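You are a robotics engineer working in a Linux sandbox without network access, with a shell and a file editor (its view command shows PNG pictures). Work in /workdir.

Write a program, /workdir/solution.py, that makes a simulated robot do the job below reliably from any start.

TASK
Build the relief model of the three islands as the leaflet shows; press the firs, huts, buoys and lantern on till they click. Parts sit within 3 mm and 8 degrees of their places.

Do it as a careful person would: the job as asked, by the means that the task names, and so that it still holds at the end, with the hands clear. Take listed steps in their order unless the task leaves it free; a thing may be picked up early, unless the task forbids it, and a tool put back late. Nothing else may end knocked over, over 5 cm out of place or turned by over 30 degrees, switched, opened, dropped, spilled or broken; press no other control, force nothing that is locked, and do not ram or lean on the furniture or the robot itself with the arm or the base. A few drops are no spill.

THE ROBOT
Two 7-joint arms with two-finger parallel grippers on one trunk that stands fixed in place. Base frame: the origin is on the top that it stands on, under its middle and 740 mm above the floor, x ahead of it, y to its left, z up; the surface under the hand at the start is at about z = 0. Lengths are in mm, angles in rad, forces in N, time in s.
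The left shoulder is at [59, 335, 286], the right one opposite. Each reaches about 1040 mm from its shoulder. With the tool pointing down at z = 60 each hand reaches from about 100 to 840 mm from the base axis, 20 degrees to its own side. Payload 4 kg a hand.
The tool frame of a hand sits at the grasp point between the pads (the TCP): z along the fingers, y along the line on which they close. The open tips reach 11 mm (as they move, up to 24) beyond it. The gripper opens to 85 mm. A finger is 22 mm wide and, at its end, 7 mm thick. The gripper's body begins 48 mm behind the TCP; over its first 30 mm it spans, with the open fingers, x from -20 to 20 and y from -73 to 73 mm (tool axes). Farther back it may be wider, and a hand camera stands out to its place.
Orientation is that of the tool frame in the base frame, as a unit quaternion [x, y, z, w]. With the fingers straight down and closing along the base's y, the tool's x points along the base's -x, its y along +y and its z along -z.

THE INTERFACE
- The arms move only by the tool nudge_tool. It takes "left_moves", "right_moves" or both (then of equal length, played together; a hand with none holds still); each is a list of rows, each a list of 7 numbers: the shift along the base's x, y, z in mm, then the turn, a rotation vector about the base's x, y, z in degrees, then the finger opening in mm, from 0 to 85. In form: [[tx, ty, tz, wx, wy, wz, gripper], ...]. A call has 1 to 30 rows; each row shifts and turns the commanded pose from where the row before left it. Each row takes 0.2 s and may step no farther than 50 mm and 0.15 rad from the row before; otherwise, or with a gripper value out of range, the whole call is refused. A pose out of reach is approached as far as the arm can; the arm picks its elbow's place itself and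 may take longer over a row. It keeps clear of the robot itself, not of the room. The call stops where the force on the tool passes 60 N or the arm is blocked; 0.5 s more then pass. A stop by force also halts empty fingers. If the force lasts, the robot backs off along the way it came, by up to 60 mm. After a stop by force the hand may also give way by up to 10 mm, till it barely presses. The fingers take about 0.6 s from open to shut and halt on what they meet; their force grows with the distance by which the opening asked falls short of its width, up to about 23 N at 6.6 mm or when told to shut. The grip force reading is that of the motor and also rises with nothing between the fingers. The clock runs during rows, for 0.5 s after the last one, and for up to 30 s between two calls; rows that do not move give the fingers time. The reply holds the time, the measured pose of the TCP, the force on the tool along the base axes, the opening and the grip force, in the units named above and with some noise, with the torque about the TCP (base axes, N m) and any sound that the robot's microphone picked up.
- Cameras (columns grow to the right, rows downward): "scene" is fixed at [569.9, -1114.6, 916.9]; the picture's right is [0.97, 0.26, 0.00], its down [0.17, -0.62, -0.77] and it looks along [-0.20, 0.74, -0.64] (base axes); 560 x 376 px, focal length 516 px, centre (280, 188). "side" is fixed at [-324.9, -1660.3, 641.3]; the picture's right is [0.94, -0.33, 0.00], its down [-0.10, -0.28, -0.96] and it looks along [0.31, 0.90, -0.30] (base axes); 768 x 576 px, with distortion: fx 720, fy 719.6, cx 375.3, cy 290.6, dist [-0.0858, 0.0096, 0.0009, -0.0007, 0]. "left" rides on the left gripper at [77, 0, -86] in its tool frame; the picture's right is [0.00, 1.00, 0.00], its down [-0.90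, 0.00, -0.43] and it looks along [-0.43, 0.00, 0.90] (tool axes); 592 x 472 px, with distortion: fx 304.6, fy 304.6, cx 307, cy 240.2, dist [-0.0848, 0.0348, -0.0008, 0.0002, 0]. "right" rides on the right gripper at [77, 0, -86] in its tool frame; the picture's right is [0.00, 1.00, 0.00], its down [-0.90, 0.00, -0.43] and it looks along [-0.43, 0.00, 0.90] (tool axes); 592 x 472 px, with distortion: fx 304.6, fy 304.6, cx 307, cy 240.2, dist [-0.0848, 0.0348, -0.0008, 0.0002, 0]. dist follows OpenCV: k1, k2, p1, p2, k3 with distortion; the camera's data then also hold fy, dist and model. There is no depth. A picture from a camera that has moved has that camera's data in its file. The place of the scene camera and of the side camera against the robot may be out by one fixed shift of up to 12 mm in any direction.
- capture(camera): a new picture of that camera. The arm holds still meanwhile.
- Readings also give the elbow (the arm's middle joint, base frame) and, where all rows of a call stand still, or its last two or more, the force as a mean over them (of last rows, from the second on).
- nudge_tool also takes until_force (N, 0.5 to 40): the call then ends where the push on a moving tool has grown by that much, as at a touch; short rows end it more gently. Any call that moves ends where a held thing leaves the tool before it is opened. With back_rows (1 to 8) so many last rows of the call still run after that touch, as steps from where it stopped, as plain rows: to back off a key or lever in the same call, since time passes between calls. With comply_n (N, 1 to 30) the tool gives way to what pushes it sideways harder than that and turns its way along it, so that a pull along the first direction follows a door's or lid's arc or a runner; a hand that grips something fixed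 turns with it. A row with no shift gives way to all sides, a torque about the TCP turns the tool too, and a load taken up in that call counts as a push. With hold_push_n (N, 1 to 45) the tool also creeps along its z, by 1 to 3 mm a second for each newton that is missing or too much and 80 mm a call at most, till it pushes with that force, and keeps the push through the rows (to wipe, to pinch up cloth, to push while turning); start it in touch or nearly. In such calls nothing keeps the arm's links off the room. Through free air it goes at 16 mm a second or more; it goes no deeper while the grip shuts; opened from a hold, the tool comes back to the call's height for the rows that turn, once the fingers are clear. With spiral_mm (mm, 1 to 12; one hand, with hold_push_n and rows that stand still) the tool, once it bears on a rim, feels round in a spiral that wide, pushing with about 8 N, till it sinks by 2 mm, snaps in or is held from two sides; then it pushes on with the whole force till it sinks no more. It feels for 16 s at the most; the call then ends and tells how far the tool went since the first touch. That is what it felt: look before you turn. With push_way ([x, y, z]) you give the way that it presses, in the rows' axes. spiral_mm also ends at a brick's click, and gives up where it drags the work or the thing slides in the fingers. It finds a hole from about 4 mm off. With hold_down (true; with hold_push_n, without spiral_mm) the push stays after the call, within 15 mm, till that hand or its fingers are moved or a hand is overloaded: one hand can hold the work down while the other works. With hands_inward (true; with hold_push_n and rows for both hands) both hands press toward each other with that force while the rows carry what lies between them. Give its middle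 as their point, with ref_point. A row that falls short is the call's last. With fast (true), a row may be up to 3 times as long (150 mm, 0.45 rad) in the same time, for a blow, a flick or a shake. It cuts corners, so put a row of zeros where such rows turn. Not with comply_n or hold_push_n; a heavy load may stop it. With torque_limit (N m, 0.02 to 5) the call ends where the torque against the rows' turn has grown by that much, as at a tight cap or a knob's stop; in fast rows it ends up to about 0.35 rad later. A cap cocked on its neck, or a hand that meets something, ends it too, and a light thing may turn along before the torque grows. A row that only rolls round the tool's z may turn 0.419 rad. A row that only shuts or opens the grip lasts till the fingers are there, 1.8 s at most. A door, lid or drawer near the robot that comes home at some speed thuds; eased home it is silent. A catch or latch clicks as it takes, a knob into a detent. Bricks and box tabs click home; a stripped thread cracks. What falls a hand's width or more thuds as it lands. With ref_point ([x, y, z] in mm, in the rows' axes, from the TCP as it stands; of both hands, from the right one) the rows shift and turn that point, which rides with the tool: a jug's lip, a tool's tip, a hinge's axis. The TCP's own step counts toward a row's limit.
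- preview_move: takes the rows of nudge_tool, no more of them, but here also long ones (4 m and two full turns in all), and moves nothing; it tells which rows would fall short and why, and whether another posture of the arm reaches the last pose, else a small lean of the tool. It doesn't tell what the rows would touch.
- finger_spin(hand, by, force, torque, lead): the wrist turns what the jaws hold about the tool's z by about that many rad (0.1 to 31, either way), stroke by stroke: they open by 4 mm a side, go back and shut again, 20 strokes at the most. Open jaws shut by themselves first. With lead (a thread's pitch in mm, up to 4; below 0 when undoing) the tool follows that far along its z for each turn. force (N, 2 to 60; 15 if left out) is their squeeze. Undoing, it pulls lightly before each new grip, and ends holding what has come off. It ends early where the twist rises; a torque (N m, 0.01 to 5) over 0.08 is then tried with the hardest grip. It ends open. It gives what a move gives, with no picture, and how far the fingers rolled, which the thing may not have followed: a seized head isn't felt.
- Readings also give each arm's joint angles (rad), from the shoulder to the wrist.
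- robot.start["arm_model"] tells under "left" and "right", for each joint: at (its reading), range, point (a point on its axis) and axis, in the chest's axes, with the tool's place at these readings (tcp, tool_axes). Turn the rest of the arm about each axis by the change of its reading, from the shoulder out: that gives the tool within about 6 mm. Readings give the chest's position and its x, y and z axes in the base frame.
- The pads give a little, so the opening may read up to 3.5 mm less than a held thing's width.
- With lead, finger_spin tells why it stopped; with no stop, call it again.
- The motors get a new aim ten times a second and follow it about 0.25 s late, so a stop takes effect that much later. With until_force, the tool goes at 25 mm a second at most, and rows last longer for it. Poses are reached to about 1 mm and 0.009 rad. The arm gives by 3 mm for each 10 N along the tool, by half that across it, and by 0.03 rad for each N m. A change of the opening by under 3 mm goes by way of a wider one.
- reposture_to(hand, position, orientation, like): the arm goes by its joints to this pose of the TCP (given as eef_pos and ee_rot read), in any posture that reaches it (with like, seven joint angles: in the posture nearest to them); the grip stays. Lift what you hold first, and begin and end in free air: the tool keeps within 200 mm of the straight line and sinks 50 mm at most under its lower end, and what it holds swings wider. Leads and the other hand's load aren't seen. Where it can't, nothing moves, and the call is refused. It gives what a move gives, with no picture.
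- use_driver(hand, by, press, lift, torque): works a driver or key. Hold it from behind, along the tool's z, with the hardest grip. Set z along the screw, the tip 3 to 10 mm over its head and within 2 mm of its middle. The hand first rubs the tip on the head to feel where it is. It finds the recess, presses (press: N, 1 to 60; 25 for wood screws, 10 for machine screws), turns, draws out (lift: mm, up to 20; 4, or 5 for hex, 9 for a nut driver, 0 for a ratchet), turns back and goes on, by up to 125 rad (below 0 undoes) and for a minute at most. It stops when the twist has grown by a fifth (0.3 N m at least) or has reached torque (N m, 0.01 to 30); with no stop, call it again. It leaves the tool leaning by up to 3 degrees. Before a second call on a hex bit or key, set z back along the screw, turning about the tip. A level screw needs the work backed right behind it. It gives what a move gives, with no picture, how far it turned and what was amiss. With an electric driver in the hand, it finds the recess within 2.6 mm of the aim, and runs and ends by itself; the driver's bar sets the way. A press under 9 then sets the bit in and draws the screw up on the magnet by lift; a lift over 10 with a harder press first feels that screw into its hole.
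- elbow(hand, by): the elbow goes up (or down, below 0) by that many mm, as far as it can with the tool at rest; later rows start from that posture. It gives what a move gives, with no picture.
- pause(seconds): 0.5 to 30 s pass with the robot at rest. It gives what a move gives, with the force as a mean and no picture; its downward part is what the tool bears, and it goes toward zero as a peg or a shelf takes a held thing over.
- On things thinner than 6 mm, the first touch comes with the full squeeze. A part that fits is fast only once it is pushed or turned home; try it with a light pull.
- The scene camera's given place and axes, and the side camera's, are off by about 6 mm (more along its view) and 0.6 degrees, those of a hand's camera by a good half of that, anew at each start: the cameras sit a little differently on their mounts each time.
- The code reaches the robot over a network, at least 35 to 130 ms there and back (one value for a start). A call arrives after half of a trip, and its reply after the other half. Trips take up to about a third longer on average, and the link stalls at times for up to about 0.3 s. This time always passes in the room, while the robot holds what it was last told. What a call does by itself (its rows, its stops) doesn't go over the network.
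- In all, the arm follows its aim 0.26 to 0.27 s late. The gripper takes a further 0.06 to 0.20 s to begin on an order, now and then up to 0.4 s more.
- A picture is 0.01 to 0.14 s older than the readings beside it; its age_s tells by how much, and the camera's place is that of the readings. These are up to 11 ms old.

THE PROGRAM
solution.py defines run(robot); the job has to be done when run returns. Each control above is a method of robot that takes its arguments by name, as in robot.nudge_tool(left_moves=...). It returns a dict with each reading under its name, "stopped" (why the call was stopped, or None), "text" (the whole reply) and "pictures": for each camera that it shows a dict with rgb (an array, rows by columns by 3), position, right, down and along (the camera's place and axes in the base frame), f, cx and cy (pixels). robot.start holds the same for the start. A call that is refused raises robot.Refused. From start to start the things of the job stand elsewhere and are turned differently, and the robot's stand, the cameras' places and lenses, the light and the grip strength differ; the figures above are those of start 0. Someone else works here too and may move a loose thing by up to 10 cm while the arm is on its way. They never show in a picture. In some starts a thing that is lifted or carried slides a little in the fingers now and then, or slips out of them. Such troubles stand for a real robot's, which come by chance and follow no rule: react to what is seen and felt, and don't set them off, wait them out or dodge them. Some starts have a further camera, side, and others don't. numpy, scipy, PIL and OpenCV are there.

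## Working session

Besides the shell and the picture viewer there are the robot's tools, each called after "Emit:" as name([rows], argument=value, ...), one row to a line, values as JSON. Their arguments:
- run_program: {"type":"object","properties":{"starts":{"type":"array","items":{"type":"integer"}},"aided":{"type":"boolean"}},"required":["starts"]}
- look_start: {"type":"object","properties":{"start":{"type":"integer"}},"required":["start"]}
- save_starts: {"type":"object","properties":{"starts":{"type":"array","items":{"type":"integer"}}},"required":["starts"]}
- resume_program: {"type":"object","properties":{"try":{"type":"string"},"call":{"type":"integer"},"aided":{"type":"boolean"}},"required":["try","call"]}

Start 0 reads:
clock: 0.0
left_eef_pos: [428.9, 165.8, 341.6]
left_ee_rot: [0.001, 1.0, 0.0, 0.0]
left_ft_force: [0.7, 0.4, 0.2]
left_moment: [0.02, 0.0, 0.01]
left_width: 85.4
left_grip_force: 0.1
left_joint angles: [-0.239, 0.344, -0.927, 1.471, 0.276, 1.463, 2.452]
left_elbow: [192.2, 370.0, 683.5]
right_eef_pos: [438.8, -137.6, 282.8]
right_ee_rot: [0.001, 1.0, 0.001, 0.001]
right_ft_force: [0.2, -0.2, 0.0]
right_moment: [0.0, -0.01, 0.02]
right_width: 85.2
right_grip_force: 0.2
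right_joint angles: [-0.007, 0.379, -0.674, 1.56, 0.243, 1.288, 2.44]
right_elbow: [209.7, -340.4, 678.5]
chest position: [-0.0, -0.1, 285.7]
chest axes: [[1.0, -0.0004, 0.0], [0.0004, 1.0, 0.0], [0.0, 0.0, 1.0]]
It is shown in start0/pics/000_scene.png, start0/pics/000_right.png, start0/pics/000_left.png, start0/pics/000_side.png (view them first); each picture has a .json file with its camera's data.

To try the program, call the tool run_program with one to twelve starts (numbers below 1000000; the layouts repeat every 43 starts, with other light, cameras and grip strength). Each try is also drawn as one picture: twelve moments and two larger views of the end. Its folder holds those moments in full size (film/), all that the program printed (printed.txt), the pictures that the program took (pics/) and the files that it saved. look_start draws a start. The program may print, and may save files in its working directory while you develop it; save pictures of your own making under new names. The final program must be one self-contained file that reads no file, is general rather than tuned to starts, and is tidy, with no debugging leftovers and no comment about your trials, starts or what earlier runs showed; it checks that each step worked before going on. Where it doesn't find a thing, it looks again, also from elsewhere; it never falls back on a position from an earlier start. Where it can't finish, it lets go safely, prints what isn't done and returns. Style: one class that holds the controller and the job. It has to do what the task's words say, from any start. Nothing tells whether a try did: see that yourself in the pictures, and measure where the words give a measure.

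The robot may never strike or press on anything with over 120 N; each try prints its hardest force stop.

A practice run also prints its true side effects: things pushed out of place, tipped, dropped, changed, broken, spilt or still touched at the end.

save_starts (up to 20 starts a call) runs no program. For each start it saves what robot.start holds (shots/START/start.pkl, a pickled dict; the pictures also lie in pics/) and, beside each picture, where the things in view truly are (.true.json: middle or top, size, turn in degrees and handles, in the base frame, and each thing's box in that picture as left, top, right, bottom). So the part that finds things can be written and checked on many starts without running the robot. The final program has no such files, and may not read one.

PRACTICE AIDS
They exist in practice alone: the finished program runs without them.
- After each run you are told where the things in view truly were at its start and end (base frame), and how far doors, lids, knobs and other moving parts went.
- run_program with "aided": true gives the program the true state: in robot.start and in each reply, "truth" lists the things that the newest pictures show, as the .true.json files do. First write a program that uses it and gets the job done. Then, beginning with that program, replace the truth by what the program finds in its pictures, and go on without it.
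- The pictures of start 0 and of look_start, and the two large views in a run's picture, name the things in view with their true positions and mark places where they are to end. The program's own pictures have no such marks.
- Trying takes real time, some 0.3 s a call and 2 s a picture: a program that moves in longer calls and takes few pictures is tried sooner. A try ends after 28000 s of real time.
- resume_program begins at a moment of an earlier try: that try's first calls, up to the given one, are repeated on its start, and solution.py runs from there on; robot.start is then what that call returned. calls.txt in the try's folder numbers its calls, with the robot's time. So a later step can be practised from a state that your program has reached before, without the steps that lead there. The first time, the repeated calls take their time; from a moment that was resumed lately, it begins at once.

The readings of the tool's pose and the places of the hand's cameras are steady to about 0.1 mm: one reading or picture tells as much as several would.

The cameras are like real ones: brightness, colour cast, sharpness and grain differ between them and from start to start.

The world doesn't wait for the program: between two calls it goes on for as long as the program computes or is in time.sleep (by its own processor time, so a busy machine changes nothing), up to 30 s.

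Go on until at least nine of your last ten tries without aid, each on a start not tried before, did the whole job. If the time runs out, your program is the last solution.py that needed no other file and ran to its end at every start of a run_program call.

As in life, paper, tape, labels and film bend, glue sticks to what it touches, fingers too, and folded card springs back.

```bash
cd /workdir; ls -laR . | head -60; cat start0/pics/*.json; nproc; free -g; python3 -c "import cv2, numpy, scipy; print(cv2.__version__, numpy.__version__, scipy.__version__)"
```

```text
.:
total 16
drwxr-xr-x  4 agent agent 4096 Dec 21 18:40 .
drwxr-xr-x 22 root  root  4096 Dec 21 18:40 ..
drwxr-xr-x  2 agent agent 4096 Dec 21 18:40 pics
drwxr-xr-x  3 agent agent 4096 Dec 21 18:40 start0

./pics:
total 8
drwxr-xr-x 2 agent agent 4096 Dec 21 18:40 .
drwxr-xr-x 4 agent agent 4096 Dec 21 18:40 ..

./start0:
total 12
drwxr-xr-x 3 agent agent 4096 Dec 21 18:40 .
drwxr-xr-x 4 agent agent 4096 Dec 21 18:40 ..
drwxr-xr-x 2 agent agent 4096 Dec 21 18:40 pics

./start0/pics:
total 1680
drwxr-xr-x 2 agent agent   4096 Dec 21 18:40 .
drwxr-xr-x 3 agent agent   4096 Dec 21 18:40 ..
-rw-r--r-- 1 agent agent    272 Jan  1  1970 000_left.json
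-rw-r--r-- 1 agent agent 365282 Jan  1  1970 000_left.png
-rw-r--r-- 1 agent agent    272 Jan  1  1970 000_right.json
-rw-r--r-- 1 agent agent 366359 Jan  1  1970 000_right.png
-rw-r--r-- 1 agent agent    194 Jan  1  1970 000_scene.json
-rw-r--r-- 1 agent agent 336889 Jan  1  1970 000_scene.png
-rw-r--r-- 1 agent agent    276 Jan  1  1970 000_side.json
-rw-r--r-- 1 agent agent 615197 Jan  1  1970 000_side.png
{"position": [352.1, 165.8, 428.6], "right": [0.0001, 1.0, -0.0005], "down": [0.9023, 0.0001, 0.4311], "along": [0.4311, -0.0005, -0.9023], "f": 304.6, "cx": 307.0, "cy": 240.2, "fy": 304.6, "dist": [-0.0848, 0.0348, -0.0008, 0.0002, 0], "model": "radial", "age_s": 0.039}{"position": [361.7, -137.5, 369.7], "right": [0.0004, 1.0, 0.0003], "down": [0.9018, -0.0005, 0.4323], "along": [0.4323, 0.0001, -0.9018], "f": 304.6, "cx": 307.0, "cy": 240.2, "fy": 304.6, "dist": [-0.0848, 0.0348, -0.0008, 0.0002, 0], "model": "radial", "age_s": 0.052}{"position": [569.9, -1114.6, 916.9], "right": [0.966, 0.2584, 0.0], "down": [0.166, -0.6203, -0.7666], "along": [-0.1981, 0.7405, -0.6421], "f": 516.5, "cx": 280.0, "cy": 188.0, "age_s": 0.129}{"position": [-324.9, -1660.3, 641.3], "right": [0.9446, -0.3283, 0.0], "down": [-0.0971, -0.2793, -0.9553], "along": [0.3136, 0.9024, -0.2957], "f": 720.0, "cx": 375.3, "cy": 290.6, "fy": 719.6, "dist": [-0.0858, 0.0096, 0.0009, -0.0007, 0], "model": "radial", "age_s": 0.09}2
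               total        used        free      shared  buff/cache   available
Mem:               3           0           3           0           0           3
Swap:              0           0           0
4.12.0 2.3.5 1.16.1
```

View /workdir/start0/pics/000_scene.png

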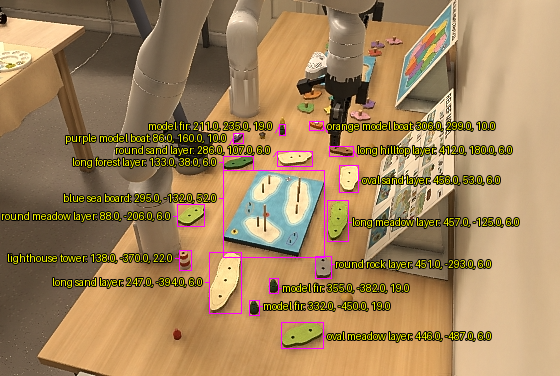

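View /workdir/start0/pics/000_right.png

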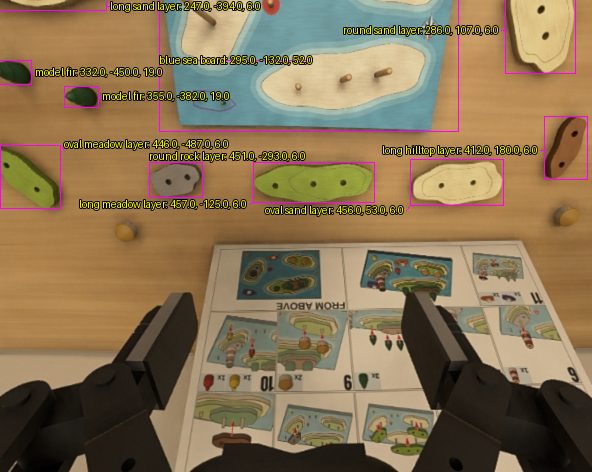

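View /workdir/start0/pics/000_left.png

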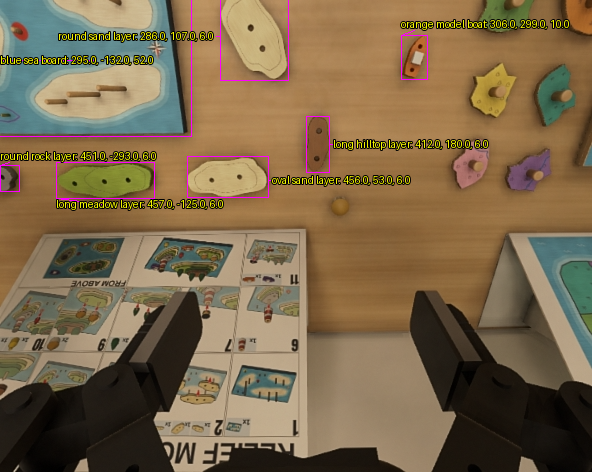

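View /workdir/start0/pics/000_side.png

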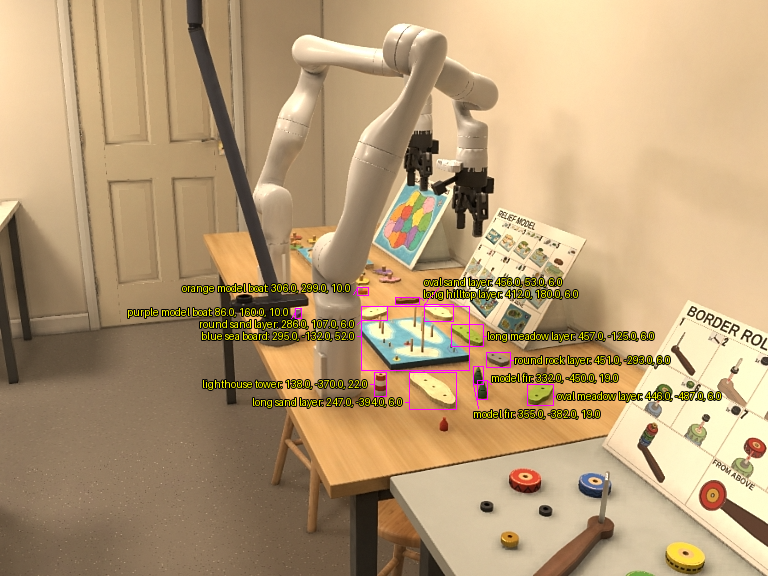

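Emit:
save_starts(starts=[0,1,2,3,4,5,6,7,8,9,10,11,12,13,14,15,16,17,18,19])

```text
shots/0: start.pkl, pics/000_scene.true.json, pics/000_right.true.json, pics/000_left.true.json, pics/000_side.true.json
shots/1: start.pkl, pics/000_scene.true.json, pics/000_right.true.json, pics/000_left.true.json, pics/000_side.true.json
shots/2: start.pkl, pics/000_scene.true.json, pics/000_right.true.json, pics/000_left.true.json, pics/000_side.true.json
shots/3: start.pkl, pics/000_scene.true.json, pics/000_right.true.json, pics/000_left.true.json, pics/000_side.true.json
shots/4: start.pkl, pics/000_scene.true.json, pics/000_right.true.json, pics/000_left.true.json, pics/000_side.true.json
shots/5: start.pkl, pics/000_scene.true.json, pics/000_right.true.json, pics/000_left.true.json, pics/000_side.true.json
shots/6: start.pkl, pics/000_scene.true.json, pics/000_right.true.json, pics/000_left.true.json, pics/000_side.true.json
shots/7: start.pkl, pics/000_scene.true.json, pics/000_right.true.json, pics/000_left.true.json, pics/000_side.true.json
shots/8: start.pkl, pics/000_scene.true.json, pics/000_right.true.json, pics/000_left.true.json, pics/000_side.true.json
shots/9: start.pkl, pics/000_scene.true.json, pics/000_right.true.json, pics/000_left.true.json, pics/000_side.true.json
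shots/10: start.pkl, pics/000_scene.true.json, pics/000_right.true.json, pics/000_left.true.json, pics/000_side.true.json
shots/11: start.pkl, pics/000_scene.true.json, pics/000_right.true.json, pics/000_left.true.json, pics/000_side.true.json
shots/12: start.pkl, pics/000_scene.true.json, pics/000_right.true.json, pics/000_left.true.json, pics/000_side.true.json
shots/13: start.pkl, pics/000_scene.true.json, pics/000_right.true.json, pics/000_left.true.json, pics/000_side.true.json
shots/14: start.pkl, pics/000_scene.true.json, pics/000_right.true.json, pics/000_left.true.json, pics/000_side.true.json
shots/15: start.pkl, pics/000_scene.true.json, pics/000_right.true.json, pics/000_left.true.json, pics/000_side.true.json
shots/16: start.pkl, pics/000_scene.true.json, pics/000_right.true.json, pics/000_left.true.json, pics/000_side.true.json
shots/17: start.pkl, pics/000_scene.true.json, pics/000_right.true.json, pics/000_left.true.json, pics/000_side.true.json
shots/18: start.pkl, pics/000_scene.true.json, pics/000_right.true.json, pics/000_left.true.json, pics/000_side.true.json
shots/19: start.pkl, pics/000_scene.true.json, pics/000_right.true.json, pics/000_left.true.json, pics/000_side.true.json
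```

```bash
cd /workdir; ls shots/0 shots/0/pics; for c in scene right left side; do echo $c; cat shots/0/pics/000_$c.true.json; echo; done; python3 -c "
import pickle
d=pickle.load(open('shots/0/start.pkl','rb'))
for k,v in d.items():
    if k=='pictures':
        for c,p in v.items(): print(c,{a:(b if a!='rgb' else b.shape) for a,b in p.items()})
    else: print(k,v)
"
```

```text
shots/0:
pics
start.pkl

shots/0/pics:
000_left.json
000_left.png
000_left.true.json
000_right.json
000_right.png
000_right.true.json
000_scene.json
000_scene.png
000_scene.true.json
000_side.json
000_side.png
000_side.true.json
scene
{"time_s": 0.0, "things": [{"name": "blue sea board", "centre": [295.0, -132.0, 52.0], "size": [280.0, 190.0, 104.0], "yaw": -91.0, "tilt": 0, "foot_top_z": [0.0, 104.0], "box": [223, 170, 324, 257]}, {"name": "long sand layer", "centre": [247.0, -394.0, 6.0], "size": [172.0, 56.0, 11.0], "yaw": -85.0, "tilt": 0, "foot_top_z": [0.0, 11.0], "box": [209, 252, 241, 313]}, {"name": "long meadow layer", "centre": [457.0, -125.0, 6.0], "size": [144.0, 47.0, 11.0], "yaw": -87.0, "tilt": 0, "foot_top_z": [0.0, 11.0], "box": [327, 200, 348, 241]}, {"name": "long forest layer", "centre": [133.0, 38.0, 6.0], "size": [91.0, 39.0, 11.0], "yaw": -138.0, "tilt": 0, "foot_top_z": [0.0, 11.0], "box": [223, 156, 253, 170]}, {"name": "long hilltop layer", "centre": [412.0, 180.0, 6.0], "size": [71.0, 30.0, 11.0], "yaw": -4.0, "tilt": 0, "foot_top_z": [0.0, 11.0], "box": [329, 146, 353, 156]}, {"name": "round sand layer", "centre": [286.0, 107.0, 6.0], "size": [100.0, 56.0, 11.0], "yaw": -150.0, "tilt": 0, "foot_top_z": [0.0, 11.0], "box": [277, 151, 312, 166]}, {"name": "round meadow layer", "centre": [88.0, -206.0, 6.0], "size": [80.0, 47.0, 11.0], "yaw": -112.0, "tilt": 0, "foot_top_z":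 [0.0, 11.0], "box": [177, 204, 204, 226]}, {"name": "round rock layer", "centre": [451.0, -293.0, 6.0], "size": [62.0, 38.0, 11.0], "yaw": -77.0, "tilt": 0, "foot_top_z": [0.0, 11.0], "box": [315, 256, 331, 278]}, {"name": "oval sand layer", "centre": [456.0, 53.0, 6.0], "size": [112.0, 52.0, 11.0], "yaw": -84.0, "tilt": 0, "foot_top_z": [0.0, 11.0], "box": [339, 165, 358, 192]}, {"name": "oval meadow layer", "centre": [446.0, -487.0, 6.0], "size": [87.0, 39.0, 11.0], "yaw": -140.0, "tilt": 0, "foot_top_z": [0.0, 11.0], "box": [281, 322, 323, 348]}, {"name": "lighthouse tower", "centre": [138.0, -370.0, 22.0], "size": [26.0, 26.0, 44.0], "yaw": -104.0, "tilt": 0, "foot_top_z": [0.0, 44.0], "box": [179, 250, 191, 270]}, {"name": "orange model boat", "centre": [306.0, 299.0, 10.0], "size": [46.0, 18.0, 20.0], "yaw": 165.0, "tilt": 0, "foot_top_z": [0.0, 20.0], "box": [309, 121, 323, 130]}, {"name": "purple model boat", "centre": [86.0, 160.0, 10.0], "size": [46.0, 18.0, 20.0], "yaw": -105.0, "tilt": 0, "foot_top_z": [0.0, 20.0], "box": [233, 133, 243, 143]}, {"name": "model fir", "centre": [332.0, -450.0, 19.0], "size": [21.0, 21.0, 38.0], "yaw": -133.0, "tilt": 0, "foot_top_z": [0.0, 38.0], "box": [249, 300, 259, 315]}, {"name": "model fir", "centre": [211.0, 235.0, 19.0], "size": [21.0, 21.0, 38.0], "yaw": -165.0, "tilt": 0, "foot_top_z": [0.0, 38.0], "box": [279, 124, 285, 135]}, {"name": "model fir", "centre": [355.0, -382.0, 19.0], "size": [21.0, 21.0, 38.0], "yaw": 135.0, "tilt": 0, "foot_top_z": [0.0, 38.0], "box": [269, 278, 278, 293]}]}
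right
{"time_s": 0.0, "things": [{"name": "blue sea board", "centre": [295.0, -132.0, 52.0], "size": [280.0, 190.0, 104.0], "yaw": -91.0, "tilt": 0, "foot_top_z": [0.0, 104.0], "box": [159, -8, 458, 131]}, {"name": "long sand layer", "centre": [247.0, -394.0, 6.0], "size": [172.0, 56.0, 11.0], "yaw": -85.0, "tilt": 0, "foot_top_z": [0.0, 11.0], "box": [-5, -12, 106, 10]}, {"name": "long meadow layer", "centre": [457.0, -125.0, 6.0], "size": [144.0, 47.0, 11.0], "yaw": -87.0, "tilt": 0, "foot_top_z": [0.0, 11.0], "box": [253, 162, 374, 202]}, {"name": "long forest layer", "centre": [133.0, 38.0, 6.0], "size": [91.0, 39.0, 11.0], "yaw": -138.0, "tilt": 0, "foot_top_z": [0.0, 11.0]}, {"name": "long hilltop layer", "centre": [412.0, 180.0, 6.0], "size": [71.0, 30.0, 11.0], "yaw": -4.0, "tilt": 0, "foot_top_z": [0.0, 11.0], "box": [544, 116, 587, 179]}, {"name": "round sand layer", "centre": [286.0, 107.0, 6.0], "size": [100.0, 56.0, 11.0], "yaw": -150.0, "tilt": 0, "foot_top_z": [0.0, 11.0], "box": [505, -9, 575, 73]}, {"name": "round meadow layer", "centre": [88.0, -206.0, 6.0], "size": [80.0, 47.0, 11.0], "yaw": -112.0, "tilt": 0, "foot_top_z": [0.0, 11.0]}, {"name": "round rock layer", "centre": [451.0, -293.0, 6.0], "size": [62.0, 38.0, 11.0], "yaw": -77.0, "tilt": 0, "foot_top_z": [0.0, 11.0], "box": [149, 162, 202, 197]}, {"name": "oval sand layer", "centre": [456.0, 53.0, 6.0], "size": [112.0, 52.0, 11.0], "yaw": -84.0, "tilt": 0, "foot_top_z": [0.0, 11.0], "box": [410, 159, 503, 205]}, {"name": "oval meadow layer", "centre": [446.0, -487.0, 6.0], "size": [87.0, 39.0, 11.0], "yaw": -140.0, "tilt": 0, "foot_top_z": [0.0, 11.0], "box": [0, 145, 60, 208]}, {"name": "lighthouse tower", "centre": [138.0, -370.0, 22.0], "size": [26.0, 26.0, 44.0], "yaw": -104.0, "tilt": 0,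 "foot_top_z": [0.0, 44.0]}, {"name": "orange model boat", "centre": [306.0, 299.0, 10.0], "size": [46.0, 18.0, 20.0], "yaw": 165.0, "tilt": 0, "foot_top_z": [0.0, 20.0]}, {"name": "purple model boat", "centre": [86.0, 160.0, 10.0], "size": [46.0, 18.0, 20.0], "yaw": -105.0, "tilt": 0, "foot_top_z": [0.0, 20.0]}, {"name": "model fir", "centre": [332.0, -450.0, 19.0], "size": [21.0, 21.0, 38.0], "yaw": -133.0, "tilt": 0, "foot_top_z": [0.0, 38.0], "box": [-2, 60, 31, 84]}, {"name": "model fir", "centre": [211.0, 235.0, 19.0], "size": [21.0, 21.0, 38.0], "yaw": -165.0, "tilt": 0, "foot_top_z": [0.0, 38.0]}, {"name": "model fir", "centre": [355.0, -382.0, 19.0], "size": [21.0, 21.0, 38.0], "yaw": 135.0, "tilt": 0, "foot_top_z": [0.0, 38.0], "box": [64, 86, 98, 107]}]}
left
{"time_s": 0.0, "things": [{"name": "blue sea board", "centre": [295.0, -132.0, 52.0], "size": [280.0, 190.0, 104.0], "yaw": -91.0, "tilt": 0, "foot_top_z": [0.0, 104.0], "box": [-5, -12, 191, 136]}, {"name": "long sand layer", "centre": [247.0, -394.0, 6.0], "size": [172.0, 56.0, 11.0], "yaw": -85.0, "tilt": 0, "foot_top_z": [0.0, 11.0]}, {"name": "long meadow layer", "centre": [457.0, -125.0, 6.0], "size": [144.0, 47.0, 11.0], "yaw": -87.0, "tilt": 0, "foot_top_z": [0.0, 11.0], "box": [56, 162, 154, 198]}, {"name": "long forest layer", "centre": [133.0, 38.0, 6.0], "size": [91.0, 39.0, 11.0], "yaw": -138.0, "tilt": 0, "foot_top_z": [0.0, 11.0]}, {"name": "long hilltop layer", "centre": [412.0, 180.0, 6.0], "size": [71.0, 30.0, 11.0], "yaw": -4.0, "tilt": 0, "foot_top_z": [0.0, 11.0], "box": [306, 116, 329, 172]}, {"name": "round sand layer", "centre": [286.0, 107.0, 6.0], "size": [100.0, 56.0, 11.0], "yaw": -150.0, "tilt": 0, "foot_top_z": [0.0, 11.0], "box": [220, -10, 288, 80]}, {"name": "round meadow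 layer", "centre": [88.0, -206.0, 6.0], "size": [80.0, 47.0, 11.0], "yaw": -112.0, "tilt": 0, "foot_top_z": [0.0, 11.0]}, {"name": "round rock layer", "centre": [451.0, -293.0, 6.0], "size": [62.0, 38.0, 11.0], "yaw": -77.0, "tilt": 0, "foot_top_z": [0.0, 11.0], "box": [0, 165, 19, 191]}, {"name": "oval sand layer", "centre": [456.0, 53.0, 6.0], "size": [112.0, 52.0, 11.0], "yaw": -84.0, "tilt": 0, "foot_top_z": [0.0, 11.0], "box": [187, 156, 268, 197]}, {"name": "oval meadow layer", "centre": [446.0, -487.0, 6.0], "size": [87.0, 39.0, 11.0], "yaw": -140.0, "tilt": 0, "foot_top_z": [0.0, 11.0]}, {"name": "lighthouse tower", "centre": [138.0, -370.0, 22.0], "size": [26.0, 26.0, 44.0], "yaw": -104.0, "tilt": 0, "foot_top_z": [0.0, 44.0]}, {"name": "orange model boat", "centre": [306.0, 299.0, 10.0], "size": [46.0, 18.0, 20.0], "yaw": 165.0, "tilt": 0, "foot_top_z": [0.0, 20.0], "box": [401, 35, 427, 79]}, {"name": "purple model boat", "centre": [86.0, 160.0, 10.0], "size": [46.0, 18.0, 20.0], "yaw": -105.0, "tilt": 0, "foot_top_z": [0.0, 20.0]}, {"name": "model fir", "centre": [332.0, -450.0, 19.0], "size": [21.0, 21.0, 38.0], "yaw": -133.0, "tilt": 0, "foot_top_z": [0.0, 38.0]}, {"name": "model fir", "centre": [211.0, 235.0, 19.0], "size": [21.0, 21.0, 38.0], "yaw": -165.0, "tilt": 0, "foot_top_z": [0.0, 38.0]}, {"name": "model fir", "centre": [355.0, -382.0, 19.0], "size": [21.0, 21.0, 38.0], "yaw": 135.0, "tilt": 0, "foot_top_z": [0.0, 38.0]}]}
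side
{"time_s": 0.0, "things": [{"name": "blue sea board", "centre": [295.0, -132.0, 52.0], "size": [280.0, 190.0, 104.0], "yaw": -91.0, "tilt": 0, "foot_top_z": [0.0, 104.0], "box": [361, 306, 469, 370]}, {"name": "long sand layer", "centre": [247.0, -394.0, 6.0], "size": [172.0, 56.0, 11.0], "yaw": -85.0, "tilt": 0, "foot_top_z": [0.0, 11.0], "box": [409, 372, 456, 409]}, {"name": "long meadow layer", "centre": [457.0, -125.0, 6.0], "size": [144.0, 47.0, 11.0], "yaw": -87.0, "tilt": 0, "foot_top_z": [0.0, 11.0], "box": [451, 324, 483, 346]}, {"name": "long forest layer", "centre": [133.0, 38.0, 6.0], "size": [91.0, 39.0, 11.0], "yaw": -138.0, "tilt": 0, "foot_top_z": [0.0, 11.0]}, {"name": "long hilltop layer", "centre": [412.0, 180.0, 6.0], "size": [71.0, 30.0, 11.0], "yaw": -4.0, "tilt": 0, "foot_top_z": [0.0, 11.0], "box": [395, 297, 419, 304]}, {"name": "round sand layer", "centre": [286.0, 107.0, 6.0], "size": [100.0, 56.0, 11.0], "yaw": -150.0, "tilt": 0, "foot_top_z": [0.0, 11.0], "box": [361, 306, 387, 320]}, {"name": "round meadow layer", "centre": [88.0, -206.0, 6.0], "size": [80.0, 47.0, 11.0], "yaw": -112.0, "tilt": 0, "foot_top_z": [0.0, 11.0]}, {"name": "round rock layer", "centre": [451.0, -293.0, 6.0], "size": [62.0, 38.0, 11.0], "yaw": -77.0, "tilt": 0, "foot_top_z": [0.0, 11.0], "box": [486, 352, 510, 367]}, {"name": "oval sand layer", "centre": [456.0, 53.0, 6.0], "size": [112.0, 52.0, 11.0], "yaw": -84.0, "tilt": 0, "foot_top_z": [0.0, 11.0], "box": [424, 304, 453, 321]}, {"name": "oval meadow layer", "centre": [446.0, -487.0, 6.0], "size": [87.0, 39.0, 11.0], "yaw": -140.0, "tilt": 0, "foot_top_z": [0.0, 11.0], "box": [527, 384, 553, 405]}, {"name": "lighthouse tower", "centre": [138.0, -370.0, 22.0], "size": [26.0, 26.0, 44.0], "yaw": -104.0, "tilt":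 0, "foot_top_z": [0.0, 44.0], "box": [374, 372, 386, 396]}, {"name": "orange model boat", "centre": [306.0, 299.0, 10.0], "size": [46.0, 18.0, 20.0], "yaw": 165.0, "tilt": 0, "foot_top_z": [0.0, 20.0], "box": [357, 287, 368, 295]}, {"name": "purple model boat", "centre": [86.0, 160.0, 10.0], "size": [46.0, 18.0, 20.0], "yaw": -105.0, "tilt": 0, "foot_top_z": [0.0, 20.0], "box": [295, 308, 301, 318]}, {"name": "model fir", "centre": [332.0, -450.0, 19.0], "size": [21.0, 21.0, 38.0], "yaw": -133.0, "tilt": 0, "foot_top_z": [0.0, 38.0], "box": [477, 380, 487, 399]}, {"name": "model fir", "centre": [211.0, 235.0, 19.0], "size": [21.0, 21.0, 38.0], "yaw": -165.0, "tilt": 0, "foot_top_z": [0.0, 38.0]}, {"name": "model fir", "centre": [355.0, -382.0, 19.0], "size": [21.0, 21.0, 38.0], "yaw": 135.0, "tilt": 0, "foot_top_z": [0.0, 38.0], "box": [473, 366, 483, 384]}]}
stopped None
text clock: 0.0
left_eef_pos: [428.9, 165.8, 341.6]
left_ee_rot: [0.001, 1.0, 0.0, 0.0]
left_ft_force: [0.7, 0.4, 0.2]
left_moment: [0.02, 0.0, 0.01]
left_width: 85.4
left_grip_force: 0.1
left_joint angles: [-0.239, 0.344, -0.927, 1.471, 0.276, 1.463, 2.452]
left_elbow: [192.2, 370.0, 683.5]
right_eef_pos: [438.8, -137.6, 282.8]
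right_ee_rot: [0.001, 1.0, 0.001, 0.001]
right_ft_force: [0.2, -0.2, 0.0]
right_moment: [0.0, -0.01, 0.02]
right_width: 85.2
right_grip_force: 0.2
right_joint angles: [-0.007, 0.379, -0.674, 1.56, 0.243, 1.288, 2.44]
right_elbow: [209.7, -340.4, 678.5]
chest position: [-0.0, -0.1, 285.7]
chest axes: [[1.0, -0.0004, 0.0], [0.0004, 1.0, 0.0], [0.0, 0.0, 1.0]]
clock 0.0
left_eef_pos [428.9, 165.8, 341.6]
left_ee_rot [0.001, 1.0, 0.0, 0.0]
left_ft_force [0.7, 0.4, 0.2]
left_moment [0.02, 0.0, 0.01]
left_width 85.4
left_grip_force 0.1
left_joint angles [-0.239, 0.344, -0.927, 1.471, 0.276, 1.463, 2.452]
left_elbow [192.2, 370.0, 683.5]
right_eef_pos [438.8, -137.6, 282.8]
right_ee_rot [0.001, 1.0, 0.001, 0.001]
right_ft_force [0.2, -0.2, 0.0]
right_moment [0.0, -0.01, 0.02]
right_width 85.2
right_grip_force 0.2
right_joint angles [-0.007, 0.379, -0.674, 1.56, 0.243, 1.288, 2.44]
right_elbow [209.7, -340.4, 678.5]
chest position [-0.0, -0.1, 285.7]
chest axes [[1.0, -0.0004, 0.0], [0.0004, 1.0, 0.0], [0.0, 0.0, 1.0]]
scene {'position': array([  569.9, -1114.6,   916.9]), 'right': array([0.966 , 0.2584, 0.    ]), 'down': array([ 0.166 , -0.6203, -0.7666]), 'along': array([-0.1981,  0.7405, -0.6421]), 'f': 516.5, 'cx': 280.0, 'cy': 188.0, 'age_s': 0.129, 'rgb': (376, 560, 3)}
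right {'position': array([ 361.7, -137.5,  369.7]), 'right': array([4.e-04, 1.e+00, 3.e-04]), 'down': array([ 9.018e-01, -5.000e-04,  4.323e-01]), 'along': array([ 4.323e-01,  1.000e-04, -9.018e-01]), 'f': 304.6, 'cx': 307.0, 'cy': 240.2, 'fy': 304.6, 'dist': array([-0.0848,  0.0348, -0.0008,  0.0002,  0.    ]), 'model': 'radial', 'age_s': 0.052, 'rgb': (472, 592, 3)}
left {'position': array([352.1, 165.8, 428.6]), 'right': array([ 1.e-04,  1.e+00, -5.e-04]), 'down': array([9.023e-01, 1.000e-04, 4.311e-01]), 'along': array([ 4.311e-01, -5.000e-04, -9.023e-01]), 'f': 304.6, 'cx': 307.0, 'cy': 240.2, 'fy': 304.6, 'dist': array([-0.0848,  0.0348, -0.0008,  0.0002,  0.    ]), 'model': 'radial', 'age_s': 0.039, 'rgb': (472, 592, 3)}
side {'position': array([ -324.9, -1660.3,   641.3]), 'right': array([ 0.9446, -0.3283,  0.    ]), 'down': array([-0.0971, -0.2793, -0.9553]), 'along': array([ 0.3136,  0.9024, -0.2957]), 'f': 720.0, 'cx': 375.3, 'cy': 290.6, 'fy': 719.6, 'dist': array([-0.0858,  0.0096,  0.0009, -0.0007,  0.    ]), 'model': 'radial', 'age_s': 0.09, 'rgb': (576, 768, 3)}
arm_model {'left': {'at': [-0.23859, 0.3447, -0.92694, 1.47131, 0.27524, 1.46241, 2.45236], 'range': [[-3.05433, 3.05433], [-2.19911, 2.19911], [-3.05433, 3.05433], [0.03491, 2.53073], [-3.05433, 3.05433], [-2.04204, 2.04204], [-3.05433, 3.05433]], 'point': [[60.0, 330.0, -128.3], [58.7, 335.2, 0.0], [126.3, 358.2, 198.0], [191.6, 370.2, 397.8], [347.7, 233.5, 376.9], [428.8, 166.3, 365.5], [428.7, 166.2, 198.0]], 'axis': [[0.0, 0.0, -1.0], [-0.2362, 0.9717, 0.0], [0.3283, 0.0798, 0.9412], [0.5896, 0.7611, -0.2702], [0.7669, -0.6326, -0.1083], [0.6363, 0.7714, 0.0], [-0.0001, 0.0001, -1.0]], 'slides': [False, False, False, False, False, False, False], 'tcp': [428.7, 166.2, 56.0], 'tool_axes': [[-1.0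, 0.0005, 0.0001], [0.0005, 1.0, 0.0001], [-0.0001, 0.0001, -1.0]]}, 'right': {'at': [-0.00698, 0.37839, -0.67457, 1.55963, 0.24243, 1.28753, 2.44014], 'range': [[-3.05433, 3.05433], [-2.19911, 2.19911], [-3.05433, 3.05433], [0.03491, 2.53073], [-3.05433, 3.05433], [-2.04204, 2.04204], [-3.05433, 3.05433]], 'point': [[60.0, -330.0, -128.3], [60.0, -335.4, 0.0], [137.6, -342.3, 195.5], [211.7, -337.8, 392.5], [361.1, -203.7, 336.0], [438.7, -138.0, 306.5], [438.8, -137.7, 139.1]], 'axis': [[0.0, 0.0, 1.0], [0.007, 1.0, 0.0], [-0.3695, 0.0026, -0.9292], [-0.5748, 0.7851, 0.2308], [-0.7342, -0.6194, 0.2781], [-0.6447, 0.7644, 0.0002], [-0.001, -0.0011, 1.0]], 'slides': [False, False, False, False, False, False, False], 'tcp': [438.9, -137.5, -3.0], 'tool_axes': [[-1.0, 0.0008, -0.001], [0.0008, 1.0, 0.0011], [0.001, 0.0011, -1.0]]}}
```

Emit:
save_starts(starts=[20,21,22,23,24,25,26,27,28,29,30,31,32,33,34,35,36,37,38,39])

```text
shots/20: start.pkl, pics/000_scene.true.json, pics/000_right.true.json, pics/000_left.true.json, pics/000_side.true.json
shots/21: start.pkl, pics/000_scene.true.json, pics/000_right.true.json, pics/000_left.true.json, pics/000_side.true.json
shots/22: start.pkl, pics/000_scene.true.json, pics/000_right.true.json, pics/000_left.true.json, pics/000_side.true.json
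shots/23: start.pkl, pics/000_scene.true.json, pics/000_right.true.json, pics/000_left.true.json, pics/000_side.true.json
shots/24: start.pkl, pics/000_scene.true.json, pics/000_right.true.json, pics/000_left.true.json, pics/000_side.true.json
shots/25: start.pkl, pics/000_scene.true.json, pics/000_right.true.json, pics/000_left.true.json, pics/000_side.true.json
shots/26: start.pkl, pics/000_scene.true.json, pics/000_right.true.json, pics/000_left.true.json, pics/000_side.true.json
shots/27: start.pkl, pics/000_scene.true.json, pics/000_right.true.json, pics/000_left.true.json, pics/000_side.true.json
shots/28: start.pkl, pics/000_scene.true.json, pics/000_right.true.json, pics/000_left.true.json, pics/000_side.true.json
shots/29: start.pkl, pics/000_scene.true.json, pics/000_right.true.json, pics/000_left.true.json, pics/000_side.true.json
shots/30: start.pkl, pics/000_scene.true.json, pics/000_right.true.json, pics/000_left.true.json, pics/000_side.true.json
shots/31: start.pkl, pics/000_scene.true.json, pics/000_right.true.json, pics/000_left.true.json, pics/000_side.true.json
shots/32: start.pkl, pics/000_scene.true.json, pics/000_right.true.json, pics/000_left.true.json, pics/000_side.true.json
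shots/33: start.pkl, pics/000_scene.true.json, pics/000_right.true.json, pics/000_left.true.json, pics/000_side.true.json
shots/34: start.pkl, pics/000_scene.true.json, pics/000_right.true.json, pics/000_left.true.json, pics/000_side.true.json
shots/35: start.pkl, pics/000_scene.true.json, pics/000_right.true.json, pics/000_left.true.json, pics/000_side.true.json
shots/36: start.pkl, pics/000_scene.true.json, pics/000_right.true.json, pics/000_left.true.json, pics/000_side.true.json
shots/37: start.pkl, pics/000_scene.true.json, pics/000_right.true.json, pics/000_left.true.json, pics/000_side.true.json
shots/38: start.pkl, pics/000_scene.true.json, pics/000_right.true.json, pics/000_left.true.json, pics/000_side.true.json
shots/39: start.pkl, pics/000_scene.true.json, pics/000_right.true.json, pics/000_left.true.json, pics/000_side.true.json
```

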